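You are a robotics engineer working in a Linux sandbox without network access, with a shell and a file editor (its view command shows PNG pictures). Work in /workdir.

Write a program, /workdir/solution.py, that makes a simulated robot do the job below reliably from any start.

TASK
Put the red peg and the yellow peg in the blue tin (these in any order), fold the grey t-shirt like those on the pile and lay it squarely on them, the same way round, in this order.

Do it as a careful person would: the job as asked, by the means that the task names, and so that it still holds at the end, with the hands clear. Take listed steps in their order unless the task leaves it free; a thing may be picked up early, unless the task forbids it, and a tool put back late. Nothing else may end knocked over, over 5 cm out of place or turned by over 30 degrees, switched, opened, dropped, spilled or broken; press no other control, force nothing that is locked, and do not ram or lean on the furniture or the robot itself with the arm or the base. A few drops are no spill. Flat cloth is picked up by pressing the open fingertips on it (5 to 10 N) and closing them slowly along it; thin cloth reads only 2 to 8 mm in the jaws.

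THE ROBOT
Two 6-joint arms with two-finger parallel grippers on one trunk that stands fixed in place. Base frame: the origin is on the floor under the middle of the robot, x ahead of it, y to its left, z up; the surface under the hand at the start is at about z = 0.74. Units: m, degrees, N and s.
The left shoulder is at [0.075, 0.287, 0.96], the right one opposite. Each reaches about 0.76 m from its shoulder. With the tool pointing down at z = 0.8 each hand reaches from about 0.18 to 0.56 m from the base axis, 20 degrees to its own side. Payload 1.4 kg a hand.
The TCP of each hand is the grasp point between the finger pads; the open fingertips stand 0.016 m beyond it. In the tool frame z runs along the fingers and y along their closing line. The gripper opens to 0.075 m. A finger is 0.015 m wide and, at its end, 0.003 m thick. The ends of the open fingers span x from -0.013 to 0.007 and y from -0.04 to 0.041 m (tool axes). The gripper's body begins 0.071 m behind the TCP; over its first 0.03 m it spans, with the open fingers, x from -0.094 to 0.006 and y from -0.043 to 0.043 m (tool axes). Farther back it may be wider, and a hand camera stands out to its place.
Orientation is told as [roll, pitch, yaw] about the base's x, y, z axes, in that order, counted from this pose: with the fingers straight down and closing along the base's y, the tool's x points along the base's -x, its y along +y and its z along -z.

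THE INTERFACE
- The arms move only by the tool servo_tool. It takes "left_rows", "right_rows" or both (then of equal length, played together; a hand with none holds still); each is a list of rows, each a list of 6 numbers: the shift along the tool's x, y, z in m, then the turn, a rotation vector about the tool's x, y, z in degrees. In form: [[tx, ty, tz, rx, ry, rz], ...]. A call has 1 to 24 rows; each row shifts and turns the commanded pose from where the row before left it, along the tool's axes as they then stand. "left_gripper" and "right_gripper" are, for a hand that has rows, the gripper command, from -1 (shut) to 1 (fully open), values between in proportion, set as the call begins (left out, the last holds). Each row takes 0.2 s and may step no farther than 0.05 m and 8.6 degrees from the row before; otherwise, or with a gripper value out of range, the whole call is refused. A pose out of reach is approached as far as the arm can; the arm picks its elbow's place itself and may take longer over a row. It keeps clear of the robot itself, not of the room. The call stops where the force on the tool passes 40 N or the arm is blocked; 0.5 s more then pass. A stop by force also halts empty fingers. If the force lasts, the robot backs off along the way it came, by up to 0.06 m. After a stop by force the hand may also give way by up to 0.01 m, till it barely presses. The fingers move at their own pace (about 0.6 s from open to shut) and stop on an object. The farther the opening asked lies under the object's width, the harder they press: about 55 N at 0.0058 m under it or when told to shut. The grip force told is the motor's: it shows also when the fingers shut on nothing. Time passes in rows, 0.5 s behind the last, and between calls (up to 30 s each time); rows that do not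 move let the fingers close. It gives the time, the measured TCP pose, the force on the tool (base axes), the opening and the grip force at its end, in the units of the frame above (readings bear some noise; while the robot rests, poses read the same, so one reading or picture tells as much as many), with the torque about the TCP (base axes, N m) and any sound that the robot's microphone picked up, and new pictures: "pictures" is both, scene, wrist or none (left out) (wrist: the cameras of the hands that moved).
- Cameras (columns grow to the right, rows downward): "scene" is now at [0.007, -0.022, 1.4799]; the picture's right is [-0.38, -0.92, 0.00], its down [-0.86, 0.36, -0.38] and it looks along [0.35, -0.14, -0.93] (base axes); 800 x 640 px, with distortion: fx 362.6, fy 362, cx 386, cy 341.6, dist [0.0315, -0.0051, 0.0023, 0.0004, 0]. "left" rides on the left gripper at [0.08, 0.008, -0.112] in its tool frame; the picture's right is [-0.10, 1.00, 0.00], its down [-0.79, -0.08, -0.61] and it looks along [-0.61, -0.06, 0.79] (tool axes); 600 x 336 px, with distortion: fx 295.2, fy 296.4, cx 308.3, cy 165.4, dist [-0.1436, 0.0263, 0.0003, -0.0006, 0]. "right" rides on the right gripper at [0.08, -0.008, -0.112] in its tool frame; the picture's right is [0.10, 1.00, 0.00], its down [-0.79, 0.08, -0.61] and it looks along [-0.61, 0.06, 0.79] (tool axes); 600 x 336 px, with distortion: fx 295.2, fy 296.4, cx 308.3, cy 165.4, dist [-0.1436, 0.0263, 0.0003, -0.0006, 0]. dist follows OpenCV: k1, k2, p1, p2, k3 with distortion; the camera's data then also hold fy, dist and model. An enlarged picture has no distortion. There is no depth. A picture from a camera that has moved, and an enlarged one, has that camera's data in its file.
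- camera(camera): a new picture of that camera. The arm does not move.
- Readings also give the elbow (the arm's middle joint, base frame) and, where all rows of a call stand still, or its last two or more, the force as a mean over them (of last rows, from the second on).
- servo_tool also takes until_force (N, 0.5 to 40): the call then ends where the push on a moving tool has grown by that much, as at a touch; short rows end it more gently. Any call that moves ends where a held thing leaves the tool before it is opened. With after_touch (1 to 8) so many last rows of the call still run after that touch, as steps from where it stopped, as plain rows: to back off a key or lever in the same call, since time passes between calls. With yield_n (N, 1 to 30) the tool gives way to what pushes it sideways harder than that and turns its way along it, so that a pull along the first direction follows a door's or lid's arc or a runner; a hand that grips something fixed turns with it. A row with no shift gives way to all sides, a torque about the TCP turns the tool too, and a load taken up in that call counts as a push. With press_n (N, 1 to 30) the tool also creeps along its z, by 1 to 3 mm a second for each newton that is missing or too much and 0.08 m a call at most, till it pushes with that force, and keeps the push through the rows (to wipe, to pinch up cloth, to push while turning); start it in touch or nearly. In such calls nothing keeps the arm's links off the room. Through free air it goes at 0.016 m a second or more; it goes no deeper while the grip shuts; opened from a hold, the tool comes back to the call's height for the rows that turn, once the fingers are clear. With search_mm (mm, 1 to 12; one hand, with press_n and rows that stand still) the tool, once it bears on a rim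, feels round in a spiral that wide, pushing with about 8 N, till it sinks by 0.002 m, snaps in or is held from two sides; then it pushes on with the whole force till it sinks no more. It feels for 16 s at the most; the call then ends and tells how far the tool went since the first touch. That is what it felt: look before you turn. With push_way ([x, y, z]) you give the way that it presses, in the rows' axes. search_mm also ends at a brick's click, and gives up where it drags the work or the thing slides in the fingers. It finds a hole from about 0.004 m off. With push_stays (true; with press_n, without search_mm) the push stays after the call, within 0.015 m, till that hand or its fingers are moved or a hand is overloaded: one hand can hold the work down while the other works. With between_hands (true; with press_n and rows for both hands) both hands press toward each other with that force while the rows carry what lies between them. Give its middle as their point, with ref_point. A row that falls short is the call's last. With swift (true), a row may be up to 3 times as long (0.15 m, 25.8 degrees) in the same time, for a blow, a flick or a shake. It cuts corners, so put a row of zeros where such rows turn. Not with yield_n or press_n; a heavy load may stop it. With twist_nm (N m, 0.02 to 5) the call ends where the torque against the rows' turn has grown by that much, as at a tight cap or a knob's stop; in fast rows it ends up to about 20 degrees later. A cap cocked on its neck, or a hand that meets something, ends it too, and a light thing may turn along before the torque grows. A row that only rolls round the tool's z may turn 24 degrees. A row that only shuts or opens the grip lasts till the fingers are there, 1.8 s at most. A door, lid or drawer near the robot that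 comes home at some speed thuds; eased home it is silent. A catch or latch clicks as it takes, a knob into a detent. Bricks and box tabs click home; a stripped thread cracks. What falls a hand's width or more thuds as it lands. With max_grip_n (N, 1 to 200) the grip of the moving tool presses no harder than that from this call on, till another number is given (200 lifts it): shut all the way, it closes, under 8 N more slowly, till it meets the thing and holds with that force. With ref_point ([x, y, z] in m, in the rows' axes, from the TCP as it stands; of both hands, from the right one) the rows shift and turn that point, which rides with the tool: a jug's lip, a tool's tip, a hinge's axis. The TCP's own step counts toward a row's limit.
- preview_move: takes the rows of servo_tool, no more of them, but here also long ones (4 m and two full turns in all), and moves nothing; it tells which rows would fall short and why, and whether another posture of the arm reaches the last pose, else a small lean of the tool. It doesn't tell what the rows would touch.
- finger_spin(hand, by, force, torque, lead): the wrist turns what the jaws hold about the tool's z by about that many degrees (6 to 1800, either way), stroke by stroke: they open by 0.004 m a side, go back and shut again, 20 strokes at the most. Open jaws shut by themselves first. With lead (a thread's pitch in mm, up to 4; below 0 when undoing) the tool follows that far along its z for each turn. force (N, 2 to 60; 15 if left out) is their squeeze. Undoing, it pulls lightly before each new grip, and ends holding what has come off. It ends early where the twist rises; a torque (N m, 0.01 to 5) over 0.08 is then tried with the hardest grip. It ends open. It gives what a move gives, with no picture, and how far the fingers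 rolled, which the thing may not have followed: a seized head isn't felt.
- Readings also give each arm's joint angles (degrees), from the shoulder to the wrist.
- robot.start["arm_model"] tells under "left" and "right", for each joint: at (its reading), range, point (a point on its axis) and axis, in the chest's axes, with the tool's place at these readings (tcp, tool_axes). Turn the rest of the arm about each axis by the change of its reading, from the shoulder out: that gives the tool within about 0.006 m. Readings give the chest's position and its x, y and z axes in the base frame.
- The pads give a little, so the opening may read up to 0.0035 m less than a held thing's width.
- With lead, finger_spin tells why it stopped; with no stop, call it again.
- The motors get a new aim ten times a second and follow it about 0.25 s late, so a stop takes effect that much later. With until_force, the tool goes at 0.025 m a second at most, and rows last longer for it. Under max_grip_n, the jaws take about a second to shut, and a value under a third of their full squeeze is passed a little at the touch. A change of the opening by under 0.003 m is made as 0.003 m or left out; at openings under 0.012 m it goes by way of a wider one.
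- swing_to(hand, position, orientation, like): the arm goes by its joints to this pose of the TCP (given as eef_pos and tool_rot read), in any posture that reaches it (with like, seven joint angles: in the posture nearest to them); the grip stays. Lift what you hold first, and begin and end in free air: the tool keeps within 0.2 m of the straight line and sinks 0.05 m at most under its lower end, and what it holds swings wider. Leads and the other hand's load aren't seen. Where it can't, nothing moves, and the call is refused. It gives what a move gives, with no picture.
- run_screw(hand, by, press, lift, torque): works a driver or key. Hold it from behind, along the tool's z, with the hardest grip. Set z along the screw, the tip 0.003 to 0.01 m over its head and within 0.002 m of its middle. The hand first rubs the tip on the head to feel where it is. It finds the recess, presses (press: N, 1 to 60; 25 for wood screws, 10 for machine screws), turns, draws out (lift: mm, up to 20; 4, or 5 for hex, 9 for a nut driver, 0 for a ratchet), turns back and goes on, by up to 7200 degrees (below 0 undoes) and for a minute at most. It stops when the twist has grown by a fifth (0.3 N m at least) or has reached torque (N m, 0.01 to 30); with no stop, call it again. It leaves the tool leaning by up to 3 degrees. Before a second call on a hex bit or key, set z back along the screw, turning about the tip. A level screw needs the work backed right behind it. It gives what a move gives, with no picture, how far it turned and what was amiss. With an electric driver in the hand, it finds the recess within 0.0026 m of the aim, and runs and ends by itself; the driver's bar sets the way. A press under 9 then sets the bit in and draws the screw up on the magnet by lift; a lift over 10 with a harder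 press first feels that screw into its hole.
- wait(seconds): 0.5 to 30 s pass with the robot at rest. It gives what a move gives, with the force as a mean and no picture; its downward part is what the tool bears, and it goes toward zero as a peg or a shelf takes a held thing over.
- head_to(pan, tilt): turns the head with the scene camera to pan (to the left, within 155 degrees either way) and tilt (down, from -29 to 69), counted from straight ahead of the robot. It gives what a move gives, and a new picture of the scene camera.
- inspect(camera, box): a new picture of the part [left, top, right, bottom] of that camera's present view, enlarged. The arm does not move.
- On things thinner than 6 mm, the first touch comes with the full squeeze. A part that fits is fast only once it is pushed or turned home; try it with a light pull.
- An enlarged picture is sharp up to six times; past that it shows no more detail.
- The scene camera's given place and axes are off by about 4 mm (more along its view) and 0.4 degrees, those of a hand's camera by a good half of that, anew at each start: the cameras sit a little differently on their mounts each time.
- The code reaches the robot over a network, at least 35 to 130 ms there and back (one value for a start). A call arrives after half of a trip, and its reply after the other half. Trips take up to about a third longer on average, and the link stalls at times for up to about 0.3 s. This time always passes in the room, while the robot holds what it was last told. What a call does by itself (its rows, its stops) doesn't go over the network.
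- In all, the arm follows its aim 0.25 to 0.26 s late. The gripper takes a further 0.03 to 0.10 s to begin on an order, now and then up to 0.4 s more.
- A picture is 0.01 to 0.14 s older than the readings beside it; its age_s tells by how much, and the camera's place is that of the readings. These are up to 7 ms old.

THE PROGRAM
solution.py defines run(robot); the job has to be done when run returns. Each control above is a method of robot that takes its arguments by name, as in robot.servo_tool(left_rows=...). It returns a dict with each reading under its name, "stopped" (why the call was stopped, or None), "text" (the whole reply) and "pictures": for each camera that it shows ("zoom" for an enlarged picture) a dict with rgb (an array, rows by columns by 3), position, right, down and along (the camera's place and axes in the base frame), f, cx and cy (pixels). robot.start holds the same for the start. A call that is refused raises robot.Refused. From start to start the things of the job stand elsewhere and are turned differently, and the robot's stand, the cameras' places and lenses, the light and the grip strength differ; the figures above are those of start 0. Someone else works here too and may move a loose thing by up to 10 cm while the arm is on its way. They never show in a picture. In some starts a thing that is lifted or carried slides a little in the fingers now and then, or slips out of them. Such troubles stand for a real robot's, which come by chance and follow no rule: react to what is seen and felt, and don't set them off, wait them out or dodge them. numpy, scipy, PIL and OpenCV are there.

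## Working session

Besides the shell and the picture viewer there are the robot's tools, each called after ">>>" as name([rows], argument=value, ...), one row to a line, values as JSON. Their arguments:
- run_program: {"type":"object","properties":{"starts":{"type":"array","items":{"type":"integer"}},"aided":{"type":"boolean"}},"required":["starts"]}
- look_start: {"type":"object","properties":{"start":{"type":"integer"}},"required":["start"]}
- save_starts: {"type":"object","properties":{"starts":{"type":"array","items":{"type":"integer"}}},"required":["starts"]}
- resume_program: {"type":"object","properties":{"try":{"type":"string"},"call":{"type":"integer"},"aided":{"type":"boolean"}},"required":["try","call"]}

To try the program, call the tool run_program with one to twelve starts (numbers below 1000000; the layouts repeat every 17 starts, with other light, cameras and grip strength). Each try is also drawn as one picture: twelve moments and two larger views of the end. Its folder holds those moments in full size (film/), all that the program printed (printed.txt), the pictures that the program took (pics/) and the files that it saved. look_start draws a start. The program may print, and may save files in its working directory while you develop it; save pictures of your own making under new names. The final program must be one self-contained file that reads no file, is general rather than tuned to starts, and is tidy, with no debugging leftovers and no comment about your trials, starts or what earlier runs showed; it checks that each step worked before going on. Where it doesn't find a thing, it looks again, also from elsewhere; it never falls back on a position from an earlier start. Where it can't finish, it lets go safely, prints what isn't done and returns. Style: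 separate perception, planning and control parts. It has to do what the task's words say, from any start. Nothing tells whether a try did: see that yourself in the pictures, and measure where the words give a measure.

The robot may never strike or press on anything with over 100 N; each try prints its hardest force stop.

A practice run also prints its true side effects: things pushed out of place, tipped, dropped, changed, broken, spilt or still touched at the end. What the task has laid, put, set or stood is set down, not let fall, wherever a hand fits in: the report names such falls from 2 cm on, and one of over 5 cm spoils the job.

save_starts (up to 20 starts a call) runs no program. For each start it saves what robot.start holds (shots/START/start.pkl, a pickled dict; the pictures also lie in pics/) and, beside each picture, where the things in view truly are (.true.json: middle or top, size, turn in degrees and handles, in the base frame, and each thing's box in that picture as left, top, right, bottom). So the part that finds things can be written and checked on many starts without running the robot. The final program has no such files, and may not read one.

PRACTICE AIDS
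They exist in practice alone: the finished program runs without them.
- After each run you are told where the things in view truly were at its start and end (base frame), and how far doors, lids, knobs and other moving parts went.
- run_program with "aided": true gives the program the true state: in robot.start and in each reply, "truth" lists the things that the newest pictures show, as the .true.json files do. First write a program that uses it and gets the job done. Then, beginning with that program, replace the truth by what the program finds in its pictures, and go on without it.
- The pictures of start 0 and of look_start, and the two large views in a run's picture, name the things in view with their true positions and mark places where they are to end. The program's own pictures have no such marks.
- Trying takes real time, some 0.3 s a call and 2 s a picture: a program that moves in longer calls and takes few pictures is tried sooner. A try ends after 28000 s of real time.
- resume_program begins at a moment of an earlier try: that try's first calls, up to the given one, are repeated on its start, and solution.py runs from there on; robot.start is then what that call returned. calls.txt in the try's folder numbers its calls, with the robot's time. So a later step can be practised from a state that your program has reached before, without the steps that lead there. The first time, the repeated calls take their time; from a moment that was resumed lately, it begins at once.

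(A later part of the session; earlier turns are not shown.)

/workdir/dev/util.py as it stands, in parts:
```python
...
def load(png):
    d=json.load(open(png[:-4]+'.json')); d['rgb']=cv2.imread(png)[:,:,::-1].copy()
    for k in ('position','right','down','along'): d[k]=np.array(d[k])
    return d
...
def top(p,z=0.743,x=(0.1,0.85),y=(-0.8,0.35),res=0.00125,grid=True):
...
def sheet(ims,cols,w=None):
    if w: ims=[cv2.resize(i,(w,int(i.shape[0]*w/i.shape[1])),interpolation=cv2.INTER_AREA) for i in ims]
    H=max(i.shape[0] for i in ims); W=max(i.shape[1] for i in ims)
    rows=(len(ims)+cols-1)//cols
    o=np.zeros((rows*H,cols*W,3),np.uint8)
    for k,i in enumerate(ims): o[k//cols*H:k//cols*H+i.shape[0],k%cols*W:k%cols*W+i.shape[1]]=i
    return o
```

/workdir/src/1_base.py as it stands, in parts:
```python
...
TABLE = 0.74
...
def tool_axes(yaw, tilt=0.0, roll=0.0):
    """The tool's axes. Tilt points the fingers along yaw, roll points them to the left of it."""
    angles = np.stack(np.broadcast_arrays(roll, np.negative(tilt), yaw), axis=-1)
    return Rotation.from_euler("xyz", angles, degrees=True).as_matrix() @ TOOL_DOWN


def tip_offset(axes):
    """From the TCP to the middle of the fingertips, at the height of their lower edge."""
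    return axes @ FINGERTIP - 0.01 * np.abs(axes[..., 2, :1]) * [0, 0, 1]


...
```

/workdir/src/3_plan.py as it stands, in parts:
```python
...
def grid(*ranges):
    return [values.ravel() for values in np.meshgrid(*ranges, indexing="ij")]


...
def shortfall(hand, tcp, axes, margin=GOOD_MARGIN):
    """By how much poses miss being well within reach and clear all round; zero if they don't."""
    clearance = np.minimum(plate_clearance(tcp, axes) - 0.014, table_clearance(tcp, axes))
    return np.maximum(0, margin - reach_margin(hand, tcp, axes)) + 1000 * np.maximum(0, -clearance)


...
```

```bash
cd /workdir && for s in 0 7 8 1; do echo "=== $s"; awk '/^== 5/,/^== end/' runs/032_start$s/log.txt | cut -c1-200; done; cat dev/topv.py; ls runs/032_start0 runs/032_start0/pics | head -80
```

```text
=== 0
== 5 fold its shoulders over; after call 125; tin=Box([0.6254 0.163 ],-11.0,[0.104 0.094]) shirt=Frame([ 0.2229 -0.044 ],1.8) bundle=Box([ 0.4634 -0.0472],-172.4,[0.4679 0.1779]) pile=Box([ 0.3133 -0.
126    0.0 inspe pic:zoom 
   > find_bundle: (Box([ 0.4636 -0.0472],-172.4,[0.4683 0.1781]), Outline(area 0.0795))
127  236.1 servo l19 [0.246 0.026 0.792] [-86.  20.   6.] F[-1.  0.  2.] w49.8 g0 
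      d l[-1.  7.  3.]
128    0.0 camer pic:left 
   > fit [-3. -0.  0.] [ 0.8 -1.9 -1.2] 137 0.88
129  237.4 servo l3 [0.254 0.012 0.764] [-88.  22.   8.] F[ 0. -1.  2.] w49.8 g0 
      d l[ 4. -7.  0.]
130  238.5 servo l2 [0.253 0.015 0.763] [-88.  22.   8.] F[ 0. -0.  1.] w49.8 g0 
      d l[ 3. -4.  0.]
131  239.5 servo l2 [0.25 0.02 0.76] [-88.  21.   7.] F[ 0. -1. -1.] w49.8 g0 
      d l[-0.  1. -2.]
132  240.9 servo l4 [0.248 0.023 0.744] [-87.  20.   7.] F[-1.  3. 18.] w49.7 g0 P 
      d l[-3.  4. -8.]
133  241.9 servo l2 [0.248 0.022 0.745] [-87.  20.   7.] F[-1.  1.  3.] w49.8 g0 P 
134  243.3 servo l4 [0.26  0.024 0.743] [-86.  20.   3.] F[-5.  2.  4.] w50.0 g2 P 
      d l[-13.   1.  -2.]
135  244.3 servo l1 [0.27  0.022 0.744] [-87.  21.   6.] F[-1.  0.  2.] w30.0 g0 P 
136  245.5 servo l1 [0.273 0.021 0.742] [-88.  21.   6.] F[-2.  3. 16.] w10.3 g2 P 
137  251.1 servo l1 [0.276 0.019 0.743] [-88.  21.   7.] F[-4.  4. 15.] w1.4 g4 
138  256.8 servo r24 [ 0.301 -0.279  0.885] [58. 39. -4.] F[-1. -0.  0.] w50.5 g0 
139  259.7 servo r11 [ 0.235 -0.141  0.788] [116.  51.  -6.] F[-0.  0. -0.] w50.5 g0 
      d r[-4.  3.  0.]
140    0.0 camer pic:right 
   > fit [-6. -2. -2.] [-0.2  3.7 -0.2] 192 0.51
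141  260.9 servo r2 [ 0.245 -0.143  0.767] [118.  51.  -8.] F[-2.  1.  1.] w50.5 g0 
      d r[ 1. -1.  1.]
142  262.3 servo r4 [ 0.245 -0.141  0.742] [118.  51.  -7.] F[-0.  0.  1.] w50.5 g0 P 
      d r[  0.   2. -12.]
143  263.3 servo r2 [ 0.245 -0.136  0.739] [119.  53.  -8.] F[-1. -0.  5.] w50.5 g0 P 
144  264.7 servo r4 [ 0.265 -0.123  0.739] [120.  54. -10.] F[-2. -1.  7.] w50.4 g0 P 
      d r[-2.  2. -1.]
145  265.9 servo r1 [ 0.269 -0.121  0.739] [121.  54. -11.] F[-0. -1.  8.] w30.5 g0 P 
146  267.6 servo r1 [ 0.271 -0.12   0.739] [122.  54. -12.] F[-1.  0. 12.] w9.8 g3 P 
147  268.4 servo r1 [ 0.271 -0.12   0.74 ] [122.  54. -12.] F[-1. -1. 12.] w2.5 g55 
148  270.3 servo l16 [0.271 0.025 0.769] [-87.  23.   2.] F[ 1. -1. -0.] w0.6 g0 r16 [ 0.271 -0.142  0.765] [98. 33. -1.] F[ 2. -0. -1.] w2.4 g55 stopped in row 5 (left hand): the held thing left the 
      d l[  48.    0. -243.] r[  45.    6. -241.]
SETBACK the left hand did not get where it was sent
== end; after call 148; tin=Box([0.6254 0.163 ],-11.0,[0.104 0.094]) shirt=Frame([ 0.2229 -0.044 ],1.8) bundle=Box([ 0.4636 -0.0472],-172.4,[0.4683 0.1781]) pile=Box([ 0.3133 -0.5482],-2.4,[0.244 0.21
=== 7
== 5 fold its shoulders over; after call 126; tin=Box([0.6822 0.0808],-21.6,[0.104 0.094]) shirt=Frame([ 0.2152 -0.1147],-0.5) bundle=Box([ 0.4388 -0.0935],-170.8,[0.4405 0.1969]) pile=Box([ 0.357  -0
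127    0.0 inspe pic:zoom 
   > find_bundle: (Box([ 0.4388 -0.0937],-170.8,[0.4406 0.197 ]), Outline(area 0.0773))
128  224.3 servo l24 [ 0.232 -0.06   0.807] [-103.   46.    5.] F[-1. -0.  1.] w49.6 g0 
      d l[2. 1. 2.]
129    0.0 camer pic:left 
   > fit [-3.  2. -2.] [2.3 5.2 0.6] 169 0.83
130  225.4 servo l3 [ 0.213 -0.065  0.774] [-107.   47.    7.] F[0. 1. 2.] w49.6 g0 
      ! left hand out of reach, approached as far as the arm can: row 2 (row 2: the arm would meet the robot's body; short by 0.009 m and 0.0 degrees)
      d l[ 2. -3.  8.]
131  226.2 servo l4 [ 0.215 -0.067  0.771] [-108.   48.    8.] F[ 0. -1.  2.] w49.6 g0 P 
      ! left hand out of reach, approached as far as the arm can: row 1 (row 1: the arm would meet the robot's body; short by 0.017 m and 1.0 degrees)
      d l[ 3. -5. 18.]
132  227.1 servo l2 [ 0.215 -0.067  0.77 ] [-108.   48.    8.] F[0. 0. 2.] w49.6 g0 P 
      ! left hand out of reach, approached as far as the arm can: row 1 (row 1: the arm would meet the robot's body; short by 0.0 m and 0.0 degrees)
133  228.5 servo l4 [ 0.241 -0.074  0.758] [-107.   48.    9.] F[-1.  1.  0.] w49.6 g0 P 
      d l[  2.  -0. -12.]
134  229.5 servo l1 [ 0.24  -0.073  0.754] [-106.   48.    8.] F[-0. -0.  1.] w29.5 g0 P 
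135  230.5 servo l1 [ 0.239 -0.073  0.752] [-106.   48.    8.] F[-0.  0.  1.] w11.5 g0 P 
136  231.5 servo l1 [ 0.24  -0.074  0.753] [-107.   48.    8.] F[-1.  1.  1.] w0.0 g42 
137  232.7 servo l3 [ 0.218 -0.065  0.792] [-107.   48.    8.] F[ 2. -2. -2.] w49.9 g0 
      d l[ 1. -2.  1.]
138  233.9 servo l4 [ 0.214 -0.059  0.77 ] [-105.   46.    6.] F[0. 1. 2.] w49.9 g0 P 
      ! left hand out of reach, approached as far as the arm can: row 3 (row 3: the arm would meet the robot's body; short by 0.0 m and 0.0 degrees)
      d l[-3.  4. -9.]
139  234.7 servo l2 [ 0.214 -0.059  0.769] [-105.   46.    6.] F[0. 1. 2.] w49.9 g0 P 
      ! left hand out of reach, approached as far as the arm can: row 1 (row 1: the arm would meet the robot's body; short by 0.0 m and 0.0 degrees)
140  236.2 servo l4 [ 0.24  -0.067  0.758] [-105.   46.    7.] F[-1.  1.  1.] w49.9 g0 P 
      d l[  2.  -1. -12.]
141  237.2 servo l1 [ 0.241 -0.067  0.756] [-105.   46.    7.] F[-0.  0.  1.] w30.0 g0 P 
142  238.2 servo l1 [ 0.24  -0.066  0.755] [-104.   46.    6.] F[-1.  0.  2.] w12.0 g0 P 
143  239.0 servo l1 [ 0.24  -0.065  0.753] [-104.   46.    6.] F[0. 0. 2.] w0.0 g41 
144  240.2 servo l3 [ 0.226 -0.067  0.791] [-108.   48.    9.] F[ 2. -1. -1.] w49.6 g0 
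      d l[ 2. -3.  1.]
145  241.6 servo l4 [ 0.219 -0.061  0.766] [-105.   46.    6.] F[0. 1. 1.] w49.6 g0 P 
      d l[ -4.   3. -13.]
146  242.6 servo l2 [ 0.22  -0.06   0.759] [-105.   46.    6.] F[-1. -0.  2.] w49.6 g0 P 
147  243.6 servo l2 [ 0.22  -0.061  0.754] [-105.   46.    6.] F[-0.  0.  1.] w49.6 g0 P 
148  244.6 servo l2 [ 0.219 -0.061  0.748] [-105.   46.    6.] F[-1.  0.  2.] w49.6 g0 P 
      ! left hand out of reach, approached as far as the arm can: row 2 (row 2: the arm would meet the robot's body; short by 0.0 m and 0.0 degrees)
149  245.6 servo l2 [ 0.22  -0.061  0.745] [-105.   46.    6.] F[0. 0. 2.] w49.6 g0 P 
      ! left hand out of reach, approached as far as the arm can: row 2 (row 2: the arm would meet the robot's body; short by 0.0 m and 0.0 degrees)
SETBACK the left hand found nothing to press on
== end; after call 149; tin=Box([0.6822 0.0808],-21.6,[0.104 0.094]) shirt=Frame([ 0.2152 -0.1147],-0.5) bundle=Box([ 0.4388 -0.0937],-170.8,[0.4406 0.197 ]) pile=Box([ 0.357  -0.6025],-10.2,[0.244 0.
=== 8
== 5 fold its shoulders over; after call 120; tin=Box([0.7947 0.1591],32.5,[0.104 0.094]) shirt=Frame([ 0.2702 -0.0233],4.6) bundle=Box([0.4773 0.0203],-169.2,[0.4636 0.1955]) pile=Box([ 0.4101 -0.475
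121    0.0 inspe pic:zoom 
   > find_bundle: (Box([0.4775 0.0202],-169.4,[0.4635 0.1956]), Outline(area 0.0861))
122  220.4 servo l19 [0.244 0.063 0.792] [-87.  23.   5.] F[ 0. -1.  1.] w50.3 g0 
      d l[-4.  5. -0.]
123    0.0 camer pic:left 
   > fit [  9.   9. -13.] [3.5 2.2 0.9] 85 0.91
124  221.5 servo l2 [0.235 0.044 0.778] [-91.  26.   7.] F[ 0. -0.  2.] w50.3 g0 
      d l[ 2. -6. -0.]
125  222.4 servo l2 [0.233 0.047 0.776] [-90.  26.   7.] F[ 0. -0.  0.] w50.3 g0 
      d l[ 1. -3.  0.]
126  223.8 servo l4 [0.231 0.053 0.753] [-89.  24.   7.] F[ 0. -0.  1.] w50.3 g0 P 
      d l[ -2.   3. -13.]
127  224.8 servo l2 [0.232 0.052 0.747] [-89.  24.   7.] F[-0.  1.  1.] w50.3 g0 P 
128  225.7 servo l2 [0.236 0.05  0.744] [-89.  25.   8.] F[-2.  1. 11.] w50.2 g0 P 
129  226.7 servo l2 [0.236 0.05  0.744] [-89.  25.   8.] F[-2.  0.  8.] w50.2 g0 P 
130  228.0 servo l4 [0.26  0.047 0.744] [-88.  25.   7.] F[-6.  1. 14.] w50.3 g0 P 
      d l[-1. -2. -1.]
131  228.9 servo l1 [0.257 0.048 0.747] [-89.  26.   6.] F[-1. -1.  1.] w30.2 g0 P 
132  231.3 servo l1 [0.259 0.049 0.747] [-89.  25.   7.] F[-2.  1.  7.] w12.3 g0 P 
133  232.3 servo l1 [0.261 0.048 0.747] [-89.  25.   8.] F[-1.  1.  9.] w0.0 g46 
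134  233.4 servo l3 [0.237 0.05  0.763] [-90.  25.   7.] F[ 1. -2. -2.] w49.6 g0 
      d l[-0.  1. -2.]
135  234.8 servo l4 [0.237 0.051 0.744] [-89.  24.   7.] F[-2.  1.  9.] w49.6 g0 P 
      d l[-1.  2. -9.]
136  235.7 servo l2 [0.237 0.05  0.744] [-89.  24.   7.] F[-2.  2.  9.] w49.6 g0 P 
137  237.1 servo l4 [0.26  0.047 0.745] [-88.  26.   6.] F[-4.  1.  8.] w49.6 g1 P 
      d l[-3. -3.  0.]
138  238.0 servo l1 [0.258 0.047 0.747] [-89.  25.   6.] F[-1. -1.  0.] w29.6 g0 P 
139  239.7 servo l1 [0.261 0.048 0.745] [-89.  25.   7.] F[-4.  4. 21.] w12.3 g0 P 
140  245.2 servo l1 [0.265 0.047 0.745] [-89.  26.   7.] F[-4.  4. 19.] w4.0 g8 
141  251.0 servo r24 [ 0.27  -0.118  0.861] [87. 24. -6.] F[-0.  0.  0.] w50.0 g0 
142  252.1 servo r3 [ 0.247 -0.099  0.793] [94. 24. -5.] F[ 1. -1.  1.] w50.0 g0 
      d r[-8. -6.  5.]
143    0.0 camer pic:right 
   > fit [3. 1. 1.] [-0.5  0.5 -0.7] 113 0.82
144  253.3 servo r3 [ 0.259 -0.088  0.763] [96. 26. -8.] F[-0.  0.  1.] w50.0 g0 
      d r[6. 5. 0.]
145  254.3 servo r2 [ 0.255 -0.091  0.762] [96. 26. -8.] F[-2. -1. -0.] w50.0 g0 
      d r[3. 2. 1.]
146  255.7 servo r4 [ 0.252 -0.092  0.741] [96. 25. -7.] F[-3. -2. 11.] w50.0 g0 P 
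      d r[ -0.   1. -10.]
147  256.6 servo r2 [ 0.253 -0.092  0.741] [96. 25. -7.] F[-3. -1.  7.] w50.0 g0 P 
148  258.0 servo r4 [ 0.262 -0.092  0.742] [94. 25. -3.] F[-9. -4. 21.] w50.0 g0 P 
      d r[-16.  -2.   0.]
149  258.7 servo r1 [ 0.269 -0.088  0.745] [95. 26. -5.] F[3. 1. 2.] w43.1 g0 P stopped in row 1 (right hand): the force on the tool passed its limit at 40 N (the readings are from after the stop); th
SETBACK a move was stopped (stopped in row 1 (right hand): the force on the tool passed its limit at 40 N (the readings are from after the stop); the commanded pose is now the measured one)
== end; after call 149; tin=Box([0.7947 0.1591],32.5,[0.104 0.094]) shirt=Frame([ 0.2702 -0.0233],4.6) bundle=Box([0.4775 0.0202],-169.4,[0.4635 0.1956]) pile=Box([ 0.4101 -0.4758],-7.4,[0.244 0.215])
=== 1
== 5 fold its shoulders over; after call 133; tin=Box([0.6139 0.2251],-10.8,[0.104 0.094]) shirt=Frame([ 0.2309 -0.0184],3.4) bundle=Box([ 0.4501 -0.0294],-176.6,[0.4483 0.2011]) pile=Box([ 0.3873 -0.
134    0.0 inspe pic:zoom 
   > find_bundle: (Box([ 0.4502 -0.0294],-176.6,[0.4484 0.2011]), Outline(area 0.0843))
135  253.4 servo l19 [0.235 0.061 0.796] [-90.  27.   5.] F[ 1. -0.  1.] w50.2 g0 
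      d l[-11.   7.  -0.]
136    0.0 camer pic:left 
   > fit [-5.  3. -8.] [1.2 5.8 3.5] 140 0.98
137  254.7 servo l3 [0.243 0.044 0.773] [-93.  30.   8.] F[1. 0. 1.] w50.2 g0 
      d l[ 4. -7.  1.]
138  255.9 servo l2 [0.239 0.049 0.77 ] [-92.  30.   8.] F[-0.  1.  2.] w50.2 g0 
      d l[ 1. -2. -0.]
139  257.3 servo l4 [0.237 0.052 0.747] [-92.  29.   7.] F[ 0. -0.  2.] w50.2 g0 P 
      d l[ -2.   1. -12.]
140  258.3 servo l2 [0.236 0.053 0.743] [-92.  29.   6.] F[-2.  8. 22.] w50.2 g0 P 
141  259.3 servo l2 [0.239 0.051 0.748] [-92.  29.   7.] F[ 0.  0. -1.] w50.2 g0 P 
142  260.7 servo l4 [0.251 0.054 0.74 ] [-89.  29.   3.] F[-11.   8.  32.] w49.4 g0 P 
      d l[-12.   4.  -8.]
143  261.6 servo l1 [0.251 0.052 0.742] [-88.  29.   3.] F[-1.  1.  9.] w40.3 g0 P stopped in row 1 (left hand): the force on the tool passed its limit at 40 N (the readings are from after the stop); 
SETBACK a move was stopped (stopped in row 1 (left hand): the force on the tool passed its limit at 40 N (the readings are from after the stop); the commanded pose is now the measured one)
== end; after call 143; tin=Box([0.6139 0.2251],-10.8,[0.104 0.094]) shirt=Frame([ 0.2309 -0.0184],3.4) bundle=Box([ 0.4502 -0.0294],-176.6,[0.4484 0.2011]) pile=Box([ 0.3873 -0.4933],7.9,[0.244 0.215
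import sys; sys.path.insert(0,'/workdir/dev')
from util import *
# usage: topv.py runpattern z x0 x1 y0 y1 [n last zooms | a:b slice] [cols] [res]
pat=sys.argv[1]
runs=[sorted(glob.glob('/workdir/runs/*'))[-1]] if pat=='last' else sorted(glob.glob(f'/workdir/runs/{pat}*'))
z,x0,x1,y0,y1=map(float,sys.argv[2:7]); n=sys.argv[7] if len(sys.argv)>7 else '1'
sl=slice(*[int(a) if a else None for a in n.split(':')]) if ':' in n else slice(-int(n),None)
res=float(sys.argv[9]) if len(sys.argv)>9 else 0.001
ims=[]
for run in runs:
  for f in sorted(glob.glob(run+'/pics/*zoom.png'))[sl]:
    i=top(load(f),z,(x0,x1),(y0,y1),res=res)
    i=np.uint8(np.clip(i*(235./np.percentile(i,99.3)),0,255))
    cv2.putText(i,run.split('start')[-1]+' '+f.split('/')[-1][:-9],(5,32),0,0.6,(0,255,255),1); ims.append(i)
cv2.imwrite('/workdir/tmp/a.png',sheet(ims,int(sys.argv[8]) if len(sys.argv)>8 else min(len(ims),2)))
runs/032_start0:
calls.txt
film
film.png
log.txt
pics
printed.txt
solution.py

runs/032_start0/pics:
000_left.json
000_left.png
000_right.json
000_right.png
000_scene.json
000_scene.png
002_scene.json
002_scene.png
003_zoom.json
003_zoom.png
004_zoom.json
004_zoom.png
005_zoom.json
005_zoom.png
009_left.json
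009_left.png
018_left.json
018_left.png
028_zoom.json
028_zoom.png
029_zoom.json
029_zoom.png
030_zoom.json
030_zoom.png
031_zoom.json
031_zoom.png
032_zoom.json
032_zoom.png
035_left.json
035_left.png
043_left.json
043_left.png
053_zoom.json
053_zoom.png
054_zoom.json
054_zoom.png
055_scene.json
055_scene.png
056_zoom.json
056_zoom.png
060_right.json
060_right.png
070_left.json
070_left.png
092_zoom.json
092_zoom.png
096_left.json
096_left.png
108_right.json
108_right.png
125_zoom.json
125_zoom.png
126_zoom.json
126_zoom.png
127_zoom.json
127_zoom.png
128_scene.json
128_scene.png
140_zoom.json
140_zoom.png
153_zoom.json
153_zoom.png
154_zoom.json
154_zoom.png
156_left.json
156_left.png
170_right.json
170_right.png
182_zoom.json
182_zoom.png
```

```bash
cd /workdir && for s in 0 1 7 8; do ls runs/032_start$s/pics/*zoom.png | xargs -n1 basename | tr '\n' ' '; echo; done; python dev/topv.py '032_start[0178]' 0.745 0.15 0.8 -0.4 0.25 -6:-1 5 0.0017
```

```text
003_zoom.png 004_zoom.png 005_zoom.png 028_zoom.png 029_zoom.png 030_zoom.png 031_zoom.png 032_zoom.png 053_zoom.png 054_zoom.png 056_zoom.png 092_zoom.png 125_zoom.png 126_zoom.png 127_zoom.png 140_zoom.png 153_zoom.png 154_zoom.png 182_zoom.png 
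005_zoom.png 006_zoom.png 007_zoom.png 028_zoom.png 029_zoom.png 030_zoom.png 031_zoom.png 032_zoom.png 054_zoom.png 055_zoom.png 057_zoom.png 091_zoom.png 121_zoom.png 122_zoom.png 123_zoom.png 136_zoom.png 149_zoom.png 162_zoom.png 163_zoom.png 175_zoom.png 
003_zoom.png 004_zoom.png 005_zoom.png 029_zoom.png 030_zoom.png 031_zoom.png 032_zoom.png 033_zoom.png 056_zoom.png 057_zoom.png 059_zoom.png 094_zoom.png 125_zoom.png 126_zoom.png 127_zoom.png 142_zoom.png 154_zoom.png 155_zoom.png 182_zoom.png 
004_zoom.png 005_zoom.png 006_zoom.png 027_zoom.png 028_zoom.png 029_zoom.png 030_zoom.png 031_zoom.png 050_zoom.png 051_zoom.png 053_zoom.png 086_zoom.png 116_zoom.png 117_zoom.png 118_zoom.png 132_zoom.png 145_zoom.png 146_zoom.png 180_zoom.png 
```

View /workdir/tmp/a.png

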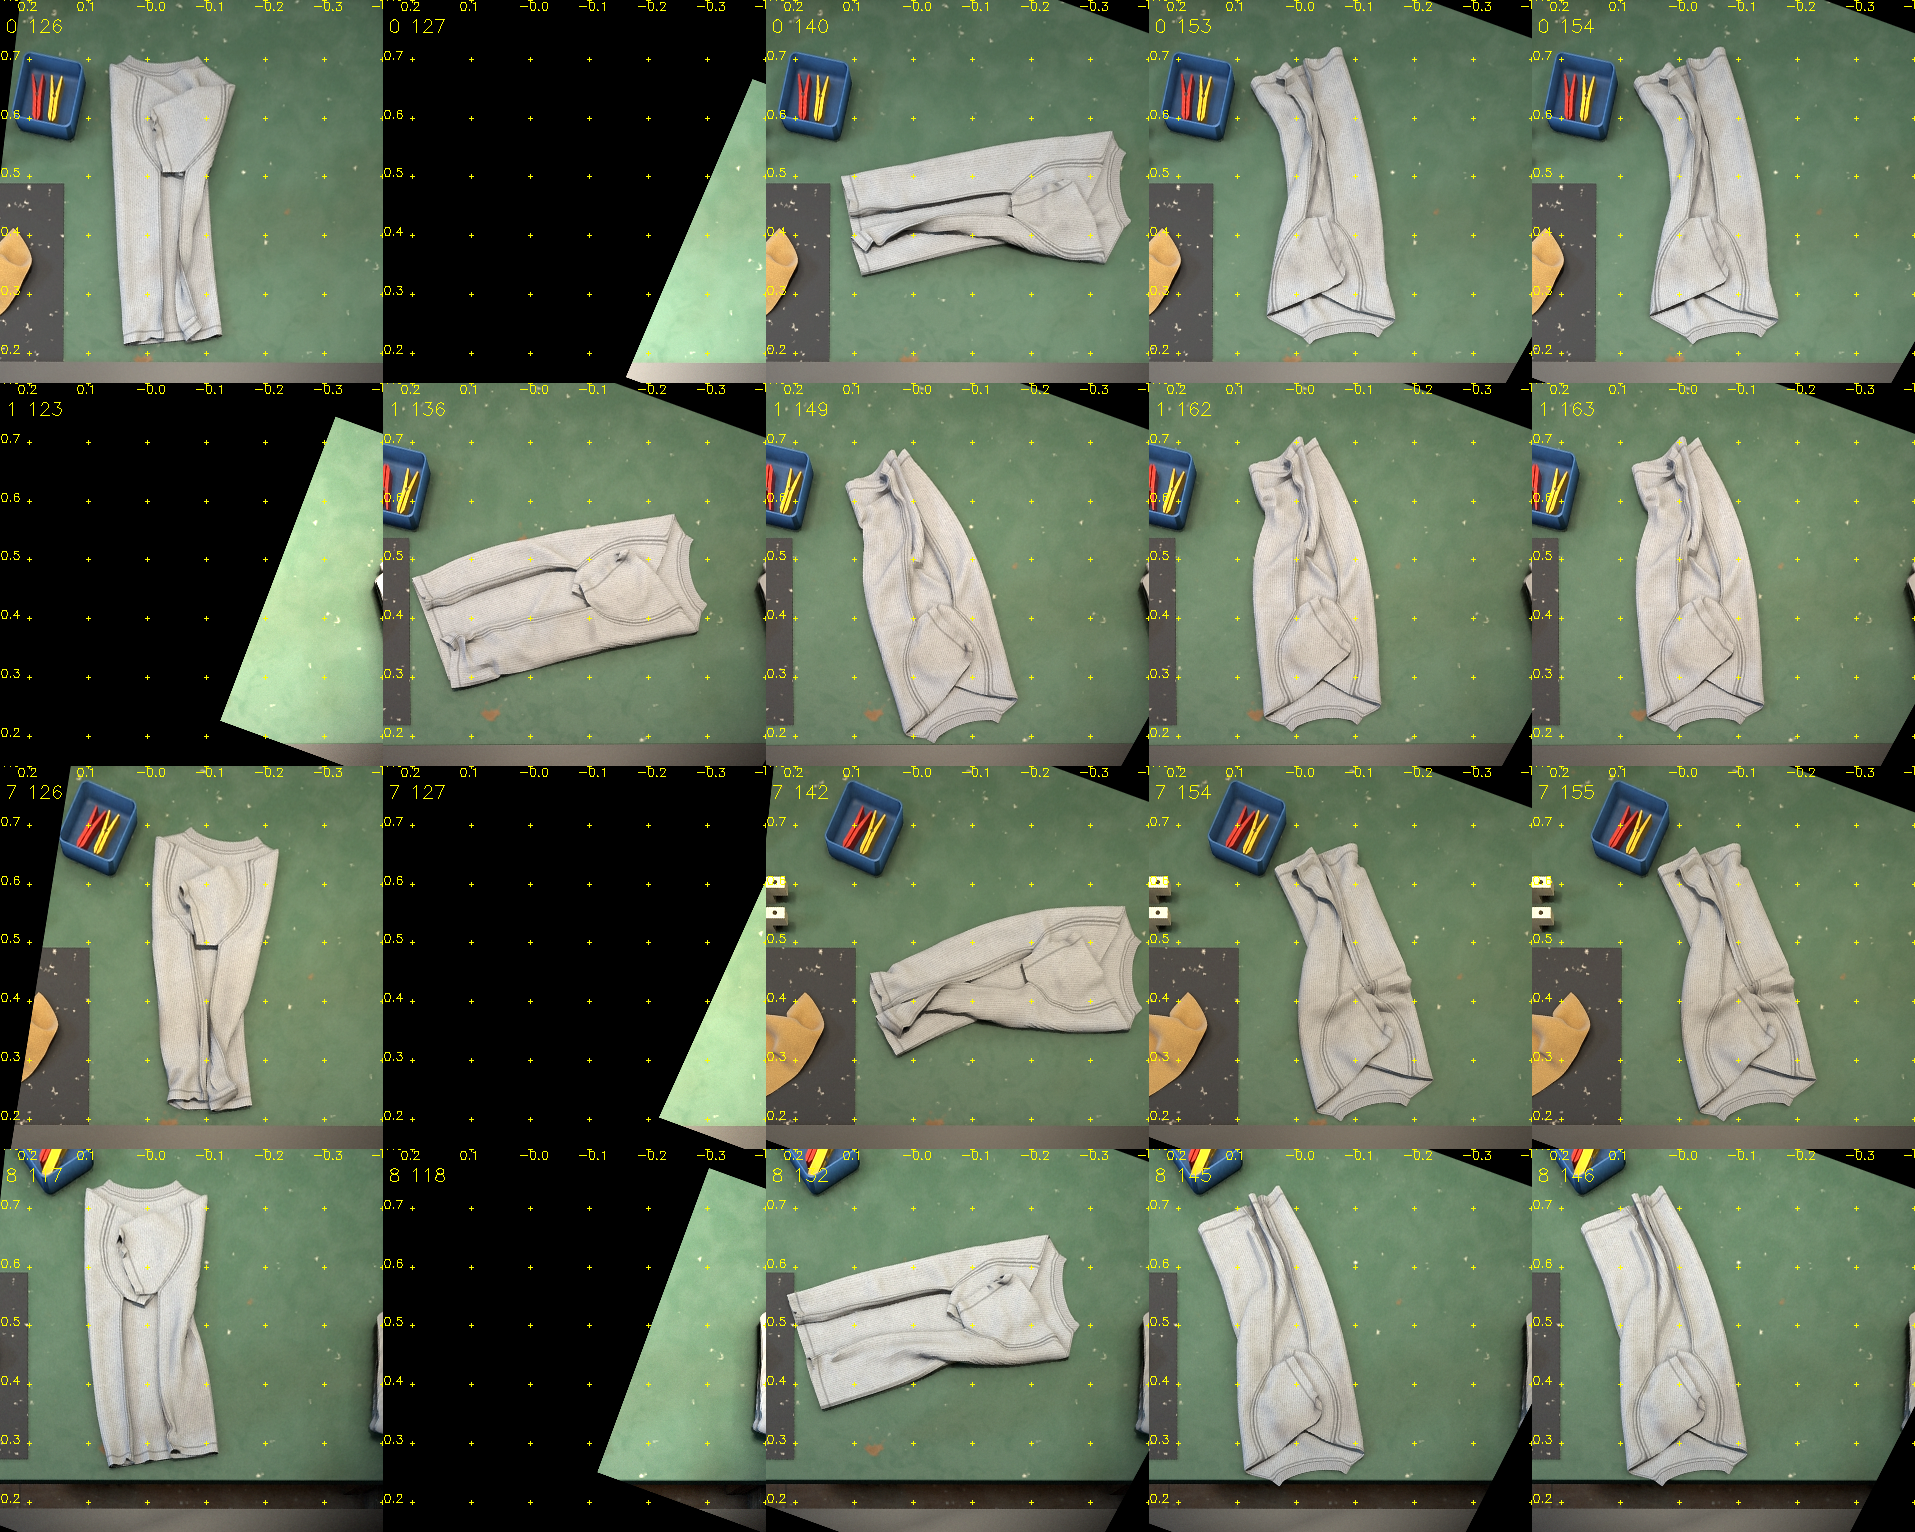

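```bash
cd /workdir && python - <<'E'
import sys; sys.path.insert(0,'dev')
from util import *
ims=[]
for run,ns in (('032_start0',(92,125)),('032_start1',(91,121)),('032_start7',(94,125)),('032_start8',(86,116))):
    for n in ns:
        i=top(load(f'runs/{run}/pics/{n:03d}_zoom.png'),0.745,(0.17,0.8),(-0.4,0.15),res=0.0011)
        i=np.uint8(np.clip(i*(235./np.percentile(i,99.3)),0,255)); ims.append(i)
cv2.imwrite('tmp/a.png',sheet(ims,4))
E
for s in 0 8; do awk '/^== 3/,/^== 4/' runs/032_start$s/log.txt | cut -c1-200; done
```

```text
== 3 fold its right side in; after call 71; tin=Box([0.6254 0.163 ],-11.0,[0.104 0.094]) shirt=Frame([ 0.23 -0.03],0.0) bundle=None pile=None
 72  121.4 servo l24 [0.272 0.418 0.98 ] [19. 12.  0.] F[2. 0. 1.] w28.3 g0 r24 [ 0.103 -0.571  0.968] [-84.  10.   2.] F[-0.  0. -2.] w27.8 g0 
 73  122.4 servo l2 [0.247 0.42  0.985] [21. 10.  0.] F[-1. -1. -0.] w28.3 g0 r2 [ 0.073 -0.572  0.973] [-88.  11.  -0.] F[ 0. -2.  1.] w27.8 g0 
      d l[-3. -0.  0.] r[ 3. -2.  8.]
 74    0.0 inspe pic:zoom 
      T ('grey t-shirt', [[0.233, -0.217, 0.742], [0.23, -0.015, 0.761], [0.585, -0.063, 0.762], [0.625, -0.296, 0.742]], [0.701, -0.015, 0.742], 0.767)
   > find_half_folded_shirt: (Frame([ 0.2229 -0.044 ],1.8), Outline(area 0.1388), [0.0888 0.0964])
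 75  128.0 servo l24 [ 0.246 -0.215  0.863] [-66.  34.  -0.] F[-2.  3. -1.] w40.3 g0 
 76  129.0 servo l2 [ 0.245 -0.213  0.791] [-66.  33.  -0.] F[-0.  0.  1.] w40.3 g0 
      d l[-14.   3.   4.]
 77    0.0 camer pic:left 
   > fit [-2.  4. -5.] [ 2.5 -1.  -3.5] 217 1.0
 78  130.4 servo l3 [ 0.263 -0.223  0.762] [-65.  35.  -0.] F[-1.  4.  1.] w40.3 g0 
      d l[ 3. -3.  1.]
 79  131.4 servo l2 [ 0.262 -0.224  0.761] [-65.  35.  -0.] F[-0.  2.  0.] w40.3 g0 
      d l[ 2. -4.  2.]
 80  132.4 servo l2 [ 0.26  -0.221  0.758] [-65.  34.  -0.] F[-1.  3. -1.] w40.3 g0 
      d l[-0. -1. -1.]
 81  133.8 servo l4 [ 0.262 -0.226  0.748] [-65.  36.  -0.] F[-1.  4.  9.] w40.3 g0 P 
      d l[ 2. -6. -1.]
 82  134.8 servo l2 [ 0.262 -0.226  0.748] [-65.  36.  -0.] F[-1.  4. 10.] w40.3 g0 P 
 83  136.0 servo l3 [ 0.279 -0.222  0.748] [-64.  36.  -1.] F[-1. -0.  5.] w40.4 g0 P 
      d l[-2. -5. -0.]
 84  141.6 servo l1 [ 0.281 -0.222  0.747] [-64.  37.  -1.] F[-1.  2.  9.] w12.3 g1 P 
 85  147.2 servo l1 [ 0.282 -0.222  0.748] [-64.  37.  -0.] F[-3.  3.  7.] w4.1 g8 
 86  152.8 servo r24 [ 0.59  -0.295  0.785] [17. 20.  1.] F[-1. -0.  1.] w39.8 g0 
      d r[-11.  -0.  -1.]
 87    0.0 camer pic:right 
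   > fit [ -5. -10.  -1.] [ 0.5 -0.5 -2. ] 128 0.82
 88  154.2 servo r3 [ 0.611 -0.283  0.758] [19. 23. -0.] F[-4. -0.  1.] w39.8 g0 
      d r[5. 1. 0.]
 89  155.2 servo r2 [ 0.609 -0.283  0.756] [19. 23. -0.] F[0. 0. 1.] w39.8 g0 
      d r[3. 1. 0.]
 90  156.6 servo r4 [ 0.604 -0.284  0.74 ] [18. 21.  0.] F[-4. -1. 12.] w39.7 g0 P 
      d r[-2.  0. -6.]
 91  157.6 servo r2 [ 0.604 -0.284  0.74 ] [18. 21.  0.] F[-1. -0. 11.] w39.7 g0 P 
 92  158.8 servo r3 [ 0.606 -0.267  0.741] [18. 23. -0.] F[ 3. -2.  7.] w39.6 g0 P 
      d r[ 8. -2.  1.]
 93  159.8 servo r1 [ 0.605 -0.261  0.741] [18. 23.  0.] F[ 1. -0.  8.] w11.8 g1 P 
 94  165.4 servo r1 [ 0.605 -0.26   0.741] [18. 23.  1.] F[ 1. -0.  8.] w3.6 g12 
 95  170.8 servo l22 [ 0.268 -0.058  0.751] [ 34. -13. -26.] F[ 1. -1. -0.] w3.9 g7 r22 [ 0.587 -0.022  0.757] [30. 38. -0.] F[ 0. -0.  2.] w3.4 g10 
      d l[-6. 16. -6.] r[-6. -6. -7.]
 96  171.6 servo l1 [ 0.278 -0.074  0.759] [ 36. -15. -30.] F[-1.  0.  1.] w3.9 g6 r1 [ 0.593 -0.017  0.761] [30. 40. -0.] F[ 0. -0.  1.] w3.4 g11 
      d l[4. 1. 2.] r[-0. -1. -4.]
 97  172.6 servo l1 [ 0.279 -0.076  0.761] [ 36. -15. -31.] F[-0.  1.  2.] w27.8 g0 r1 [ 0.594 -0.017  0.761] [30. 40. -0.] F[-1. -0.  1.] w28.4 g0 
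 98  174.1 servo l4 [ 0.28  -0.058  0.827] [ 37. -15. -32.] F[ 1.  0. -2.] w27.8 g0 r4 [0.595 0.009 0.828] [31. 41. -0.] F[ 1.  1. -2.] w28.4 g0 
      d l[ 1. -2. -1.] r[ 2.  6. -2.]
== 4 turn it round; after call 98; tin=Box([0.6254 0.163 ],-11.0,[0.104 0.094]) shirt=Frame([ 0.2229 -0.044 ],1.8) bundle=Box([ 0.4617 -0.0513],1.8,[0.477 0.215]) pile=None
== 3 fold its right side in; after call 68; tin=Box([0.7947 0.1591],32.5,[0.104 0.094]) shirt=Frame([0.2632 0.    ],0.0) bundle=None pile=None
 69  107.5 servo l24 [0.315 0.415 0.97 ] [15. 16. -0.] F[2. 1. 0.] w28.1 g0 r24 [ 0.16  -0.57   0.962] [-77.   9.   6.] F[ 1. -1. -0.] w28.5 g0 
 70  108.9 servo l4 [0.247 0.418 0.986] [21. 11. -0.] F[1. 1. 0.] w28.1 g0 r4 [ 0.069 -0.57   0.977] [-89.  11.   0.] F[-0. -2.  1.] w28.5 g0 
      d l[-3. -2.  1.] r[-1.  0. 12.]
 71    0.0 inspe pic:zoom 
      T ('grey t-shirt', [[0.287, -0.211, 0.742], [0.271, 0.02, 0.757], [0.626, -0.043, 0.757], [0.682, -0.271, 0.742]], [0.748, 0.013, 0.742], 0.761)
   > find_half_folded_shirt: (Frame([ 0.2702 -0.0233],4.6), Outline(area 0.1437), [0.1009 0.11  ])
 72  114.6 servo l24 [ 0.302 -0.191  0.788] [-51.  32.  -0.] F[ 0. -0.  0.] w40.3 g0 
      d l[-12.   3.   1.]
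 73    0.0 camer pic:left 
   > fit [ 7. 20. -9.] [ 3.9 -0.1  2. ] 218 1.0
 74  115.8 servo l3 [ 0.309 -0.215  0.764] [-50.  35.  -0.] F[-2.  4.  1.] w40.3 g0 
      d l[ 3. -3. -1.]
 75  117.2 servo l4 [ 0.311 -0.22   0.75 ] [-50.  36.  -0.] F[-2.  5.  8.] w40.3 g0 P 
      d l[ 4. -7. -3.]
 76  118.1 servo l2 [ 0.311 -0.22   0.75 ] [-50.  36.  -0.] F[-2.  4.  8.] w40.3 g0 P 
 77  119.3 servo l3 [ 0.326 -0.216  0.751] [-48.  38.  -2.] F[-0. -3.  6.] w40.3 g0 P 
      d l[ 0. -9.  0.]
 78  121.2 servo l1 [ 0.33  -0.214  0.75 ] [-48.  38.  -1.] F[-1. -1.  9.] w12.2 g0 P 
 79  126.7 servo l1 [ 0.33  -0.214  0.75 ] [-49.  38.  -1.] F[-2.  4.  9.] w3.4 g7 
 80  132.3 servo r24 [ 0.648 -0.254  0.789] [17. 26.  0.] F[1. 1. 1.] w40.5 g0 
      d r[-12.   1.  -0.]
 81    0.0 camer pic:right 
   > fit [-4.  7. -3.] [-2.8  0.9  0.2] 132 0.77
 82  133.5 servo r3 [ 0.669 -0.262  0.759] [18. 29. -0.] F[-6. -1.  1.] w40.5 g0 
      d r[ 5. -0. -1.]
 83  134.5 servo r2 [ 0.667 -0.261  0.756] [18. 28. -0.] F[ 4. -0. -1.] w40.5 g0 
      d r[ 3.  1. -2.]
 84  135.8 servo r4 [ 0.664 -0.261  0.744] [18. 28.  1.] F[-6. -0.  5.] w40.5 g0 P 
      d r[-0.  1. -3.]
 85  136.8 servo r2 [ 0.665 -0.259  0.744] [18. 28.  1.] F[-3. -1.  8.] w40.5 g0 P 
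 86  137.9 servo r3 [ 0.667 -0.245  0.746] [19. 30. -1.] F[ 4. -1.  8.] w40.3 g0 P 
      d r[ 9. -5.  2.]
 87  139.1 servo r1 [ 0.665 -0.24   0.745] [18. 30.  0.] F[3. 0. 8.] w11.6 g0 P 
 88  144.6 servo r1 [ 0.665 -0.239  0.745] [19. 30.  0.] F[-4.  1.  5.] w3.0 g11 
 89  150.4 servo l23 [ 0.303 -0.058  0.756] [ 34. -15. -27.] F[ 0. -0.  2.] w2.3 g59 r23 [0.631 0.027 0.761] [29. 40.  1.] F[1. 2. 0.] w2.9 g11 
      d l[-8. 11. -3.] r[-7. -4. -9.]
 90  151.2 servo l1 [ 0.31  -0.067  0.759] [ 35. -15. -29.] F[0. 1. 2.] w2.3 g59 r1 [0.635 0.03  0.766] [29. 41.  1.] F[-1. -2.  0.] w2.9 g11 
      d l[-2.  2. -1.] r[-3. -1. -5.]
 91  156.7 servo l1 [ 0.313 -0.068  0.759] [ 36. -15. -30.] F[-0.  0.  1.] w28.3 g0 r1 [0.635 0.031 0.765] [30. 42.  1.] F[ 4.  3. -1.] w27.9 g0 
 92  158.1 servo l4 [ 0.316 -0.051  0.825] [ 37. -14. -31.] F[-1. -0. -1.] w28.3 g0 r4 [0.636 0.053 0.833] [31. 46. -0.] F[ 0. -0. -2.] w27.9 g0 
      d l[ 5. -2. -2.] r[ 3.  2. -0.]
== 4 turn it round; after call 92; tin=Box([0.7947 0.1591],32.5,[0.104 0.094]) shirt=Frame([ 0.2702 -0.0233],4.6) bundle=Box([ 0.5081 -0.0062],4.6,[0.477 0.215]) pile=None
```

View /workdir/tmp/a.png

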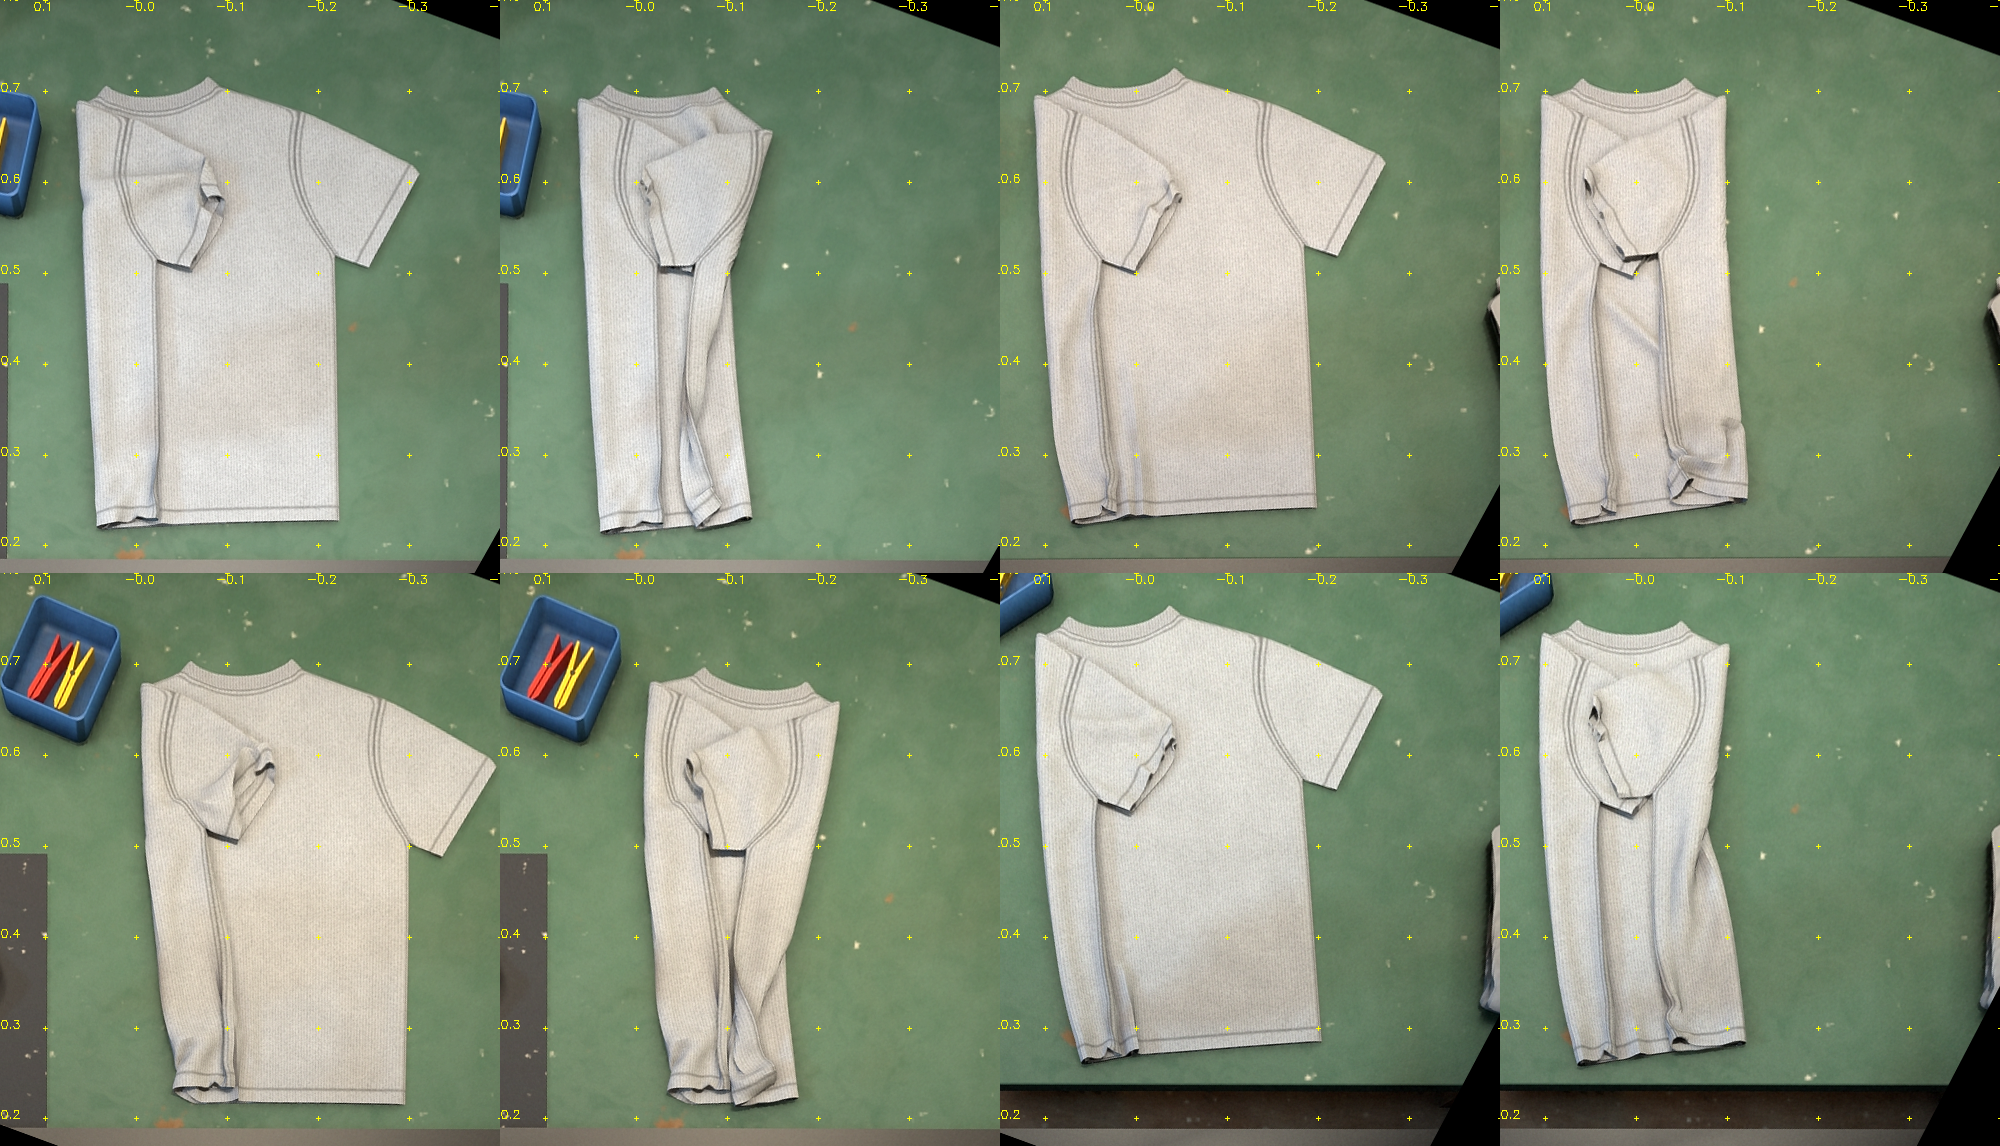

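```bash
cd /workdir && cat src/[1-3]_*.py > tmp/core.py && python - <<'E'
import sys; sys.path.insert(0,'tmp')
from core import *
np.set_printoptions(precision=3,suppress=True,linewidth=200)
print("right hem by left hand: least |yaw| feasible")
for y in (-0.17,-0.2,-0.23,-0.28):
  for x in (0.26,0.28,0.30,0.33):
    yaws,tilts=grid(np.arange(-90,11,5),np.arange(-30,46,2))
    ax=tool_axes(yaws,tilts); tcp=np.array([x,y,TABLE])-tip_offset(ax)
    ok=shortfall('left',tcp,ax)==0
    i=np.argmax(np.where(ok,yaws-0.01*np.abs(tilts),-999))
    print(f"({x},{y}) yaw {yaws[i]} tilt {tilts[i]}",end=' | ')
  print()
print("shoulder corners: max x")
for y in (0.11,0.07,0.03,-0.01):
  for yaw in (-30,-45,-60,-75,-90):
    best=None
    for x in np.arange(0.5,0.72,0.005):
      tilts=np.arange(0,46,2); ax=tool_axes(yaw,tilts,0); tcp=np.array([x,y,TABLE+0.004])-tip_offset(ax)
      ok=shortfall('left',tcp,ax)==0
      if ok.any(): best=(round(x,3),tilts[ok][0])
    print(f"y {y} yaw {yaw}: {best}",end=' | ')
  print()
E
python - <<'E'
import sys; sys.path.insert(0,'/workdir/dev')
from util import *
i=top(load('/workdir/runs/032_start8/pics/118_zoom.png'),0.78,(0.24,0.58),(-0.64,-0.3),res=0.0005)
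cv2.imwrite('/workdir/tmp/a.png',np.uint8(np.clip(i*(235./np.percentile(i,99.3)),0,255)))
E
```

```text
right hem by left hand: least |yaw| feasible
(0.26,-0.17) yaw -55 tilt 6 | (0.28,-0.17) yaw -40 tilt 8 | (0.3,-0.17) yaw -25 tilt 10 | (0.33,-0.17) yaw 10 tilt 22 | 
(0.26,-0.2) yaw -60 tilt 14 | (0.28,-0.2) yaw -50 tilt 16 | (0.3,-0.2) yaw -35 tilt 18 | (0.33,-0.2) yaw -15 tilt 24 | 
(0.26,-0.23) yaw -60 tilt 20 | (0.28,-0.23) yaw -55 tilt 22 | (0.3,-0.23) yaw -45 tilt 24 | (0.33,-0.23) yaw -25 tilt 30 | 
(0.26,-0.28) yaw -65 tilt 30 | (0.28,-0.28) yaw -55 tilt 32 | (0.3,-0.28) yaw -50 tilt 34 | (0.33,-0.28) yaw -35 tilt 40 | 
shoulder corners: max x
y 0.11 yaw -30: (np.float64(0.7), np.int64(44)) | y 0.11 yaw -45: (np.float64(0.685), np.int64(44)) | y 0.11 yaw -60: (np.float64(0.66), np.int64(44)) | y 0.11 yaw -75: (np.float64(0.63), np.int64(44)) | y 0.11 yaw -90: (np.float64(0.585), np.int64(38)) | 
y 0.07 yaw -30: (np.float64(0.69), np.int64(44)) | y 0.07 yaw -45: (np.float64(0.675), np.int64(44)) | y 0.07 yaw -60: (np.float64(0.655), np.int64(44)) | y 0.07 yaw -75: (np.float64(0.625), np.int64(44)) | y 0.07 yaw -90: (np.float64(0.585), np.int64(44)) | 
y 0.03 yaw -30: (np.float64(0.675), np.int64(44)) | y 0.03 yaw -45: (np.float64(0.665), np.int64(44)) | y 0.03 yaw -60: (np.float64(0.645), np.int64(44)) | y 0.03 yaw -75: (np.float64(0.615), np.int64(44)) | y 0.03 yaw -90: (np.float64(0.575), np.int64(42)) | 
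y -0.01 yaw -30: (np.float64(0.655), np.int64(44)) | y -0.01 yaw -45: (np.float64(0.65), np.int64(44)) | y -0.01 yaw -60: (np.float64(0.63), np.int64(44)) | y -0.01 yaw -75: (np.float64(0.605), np.int64(44)) | y -0.01 yaw -90: (np.float64(0.565), np.int64(42)) | 
```

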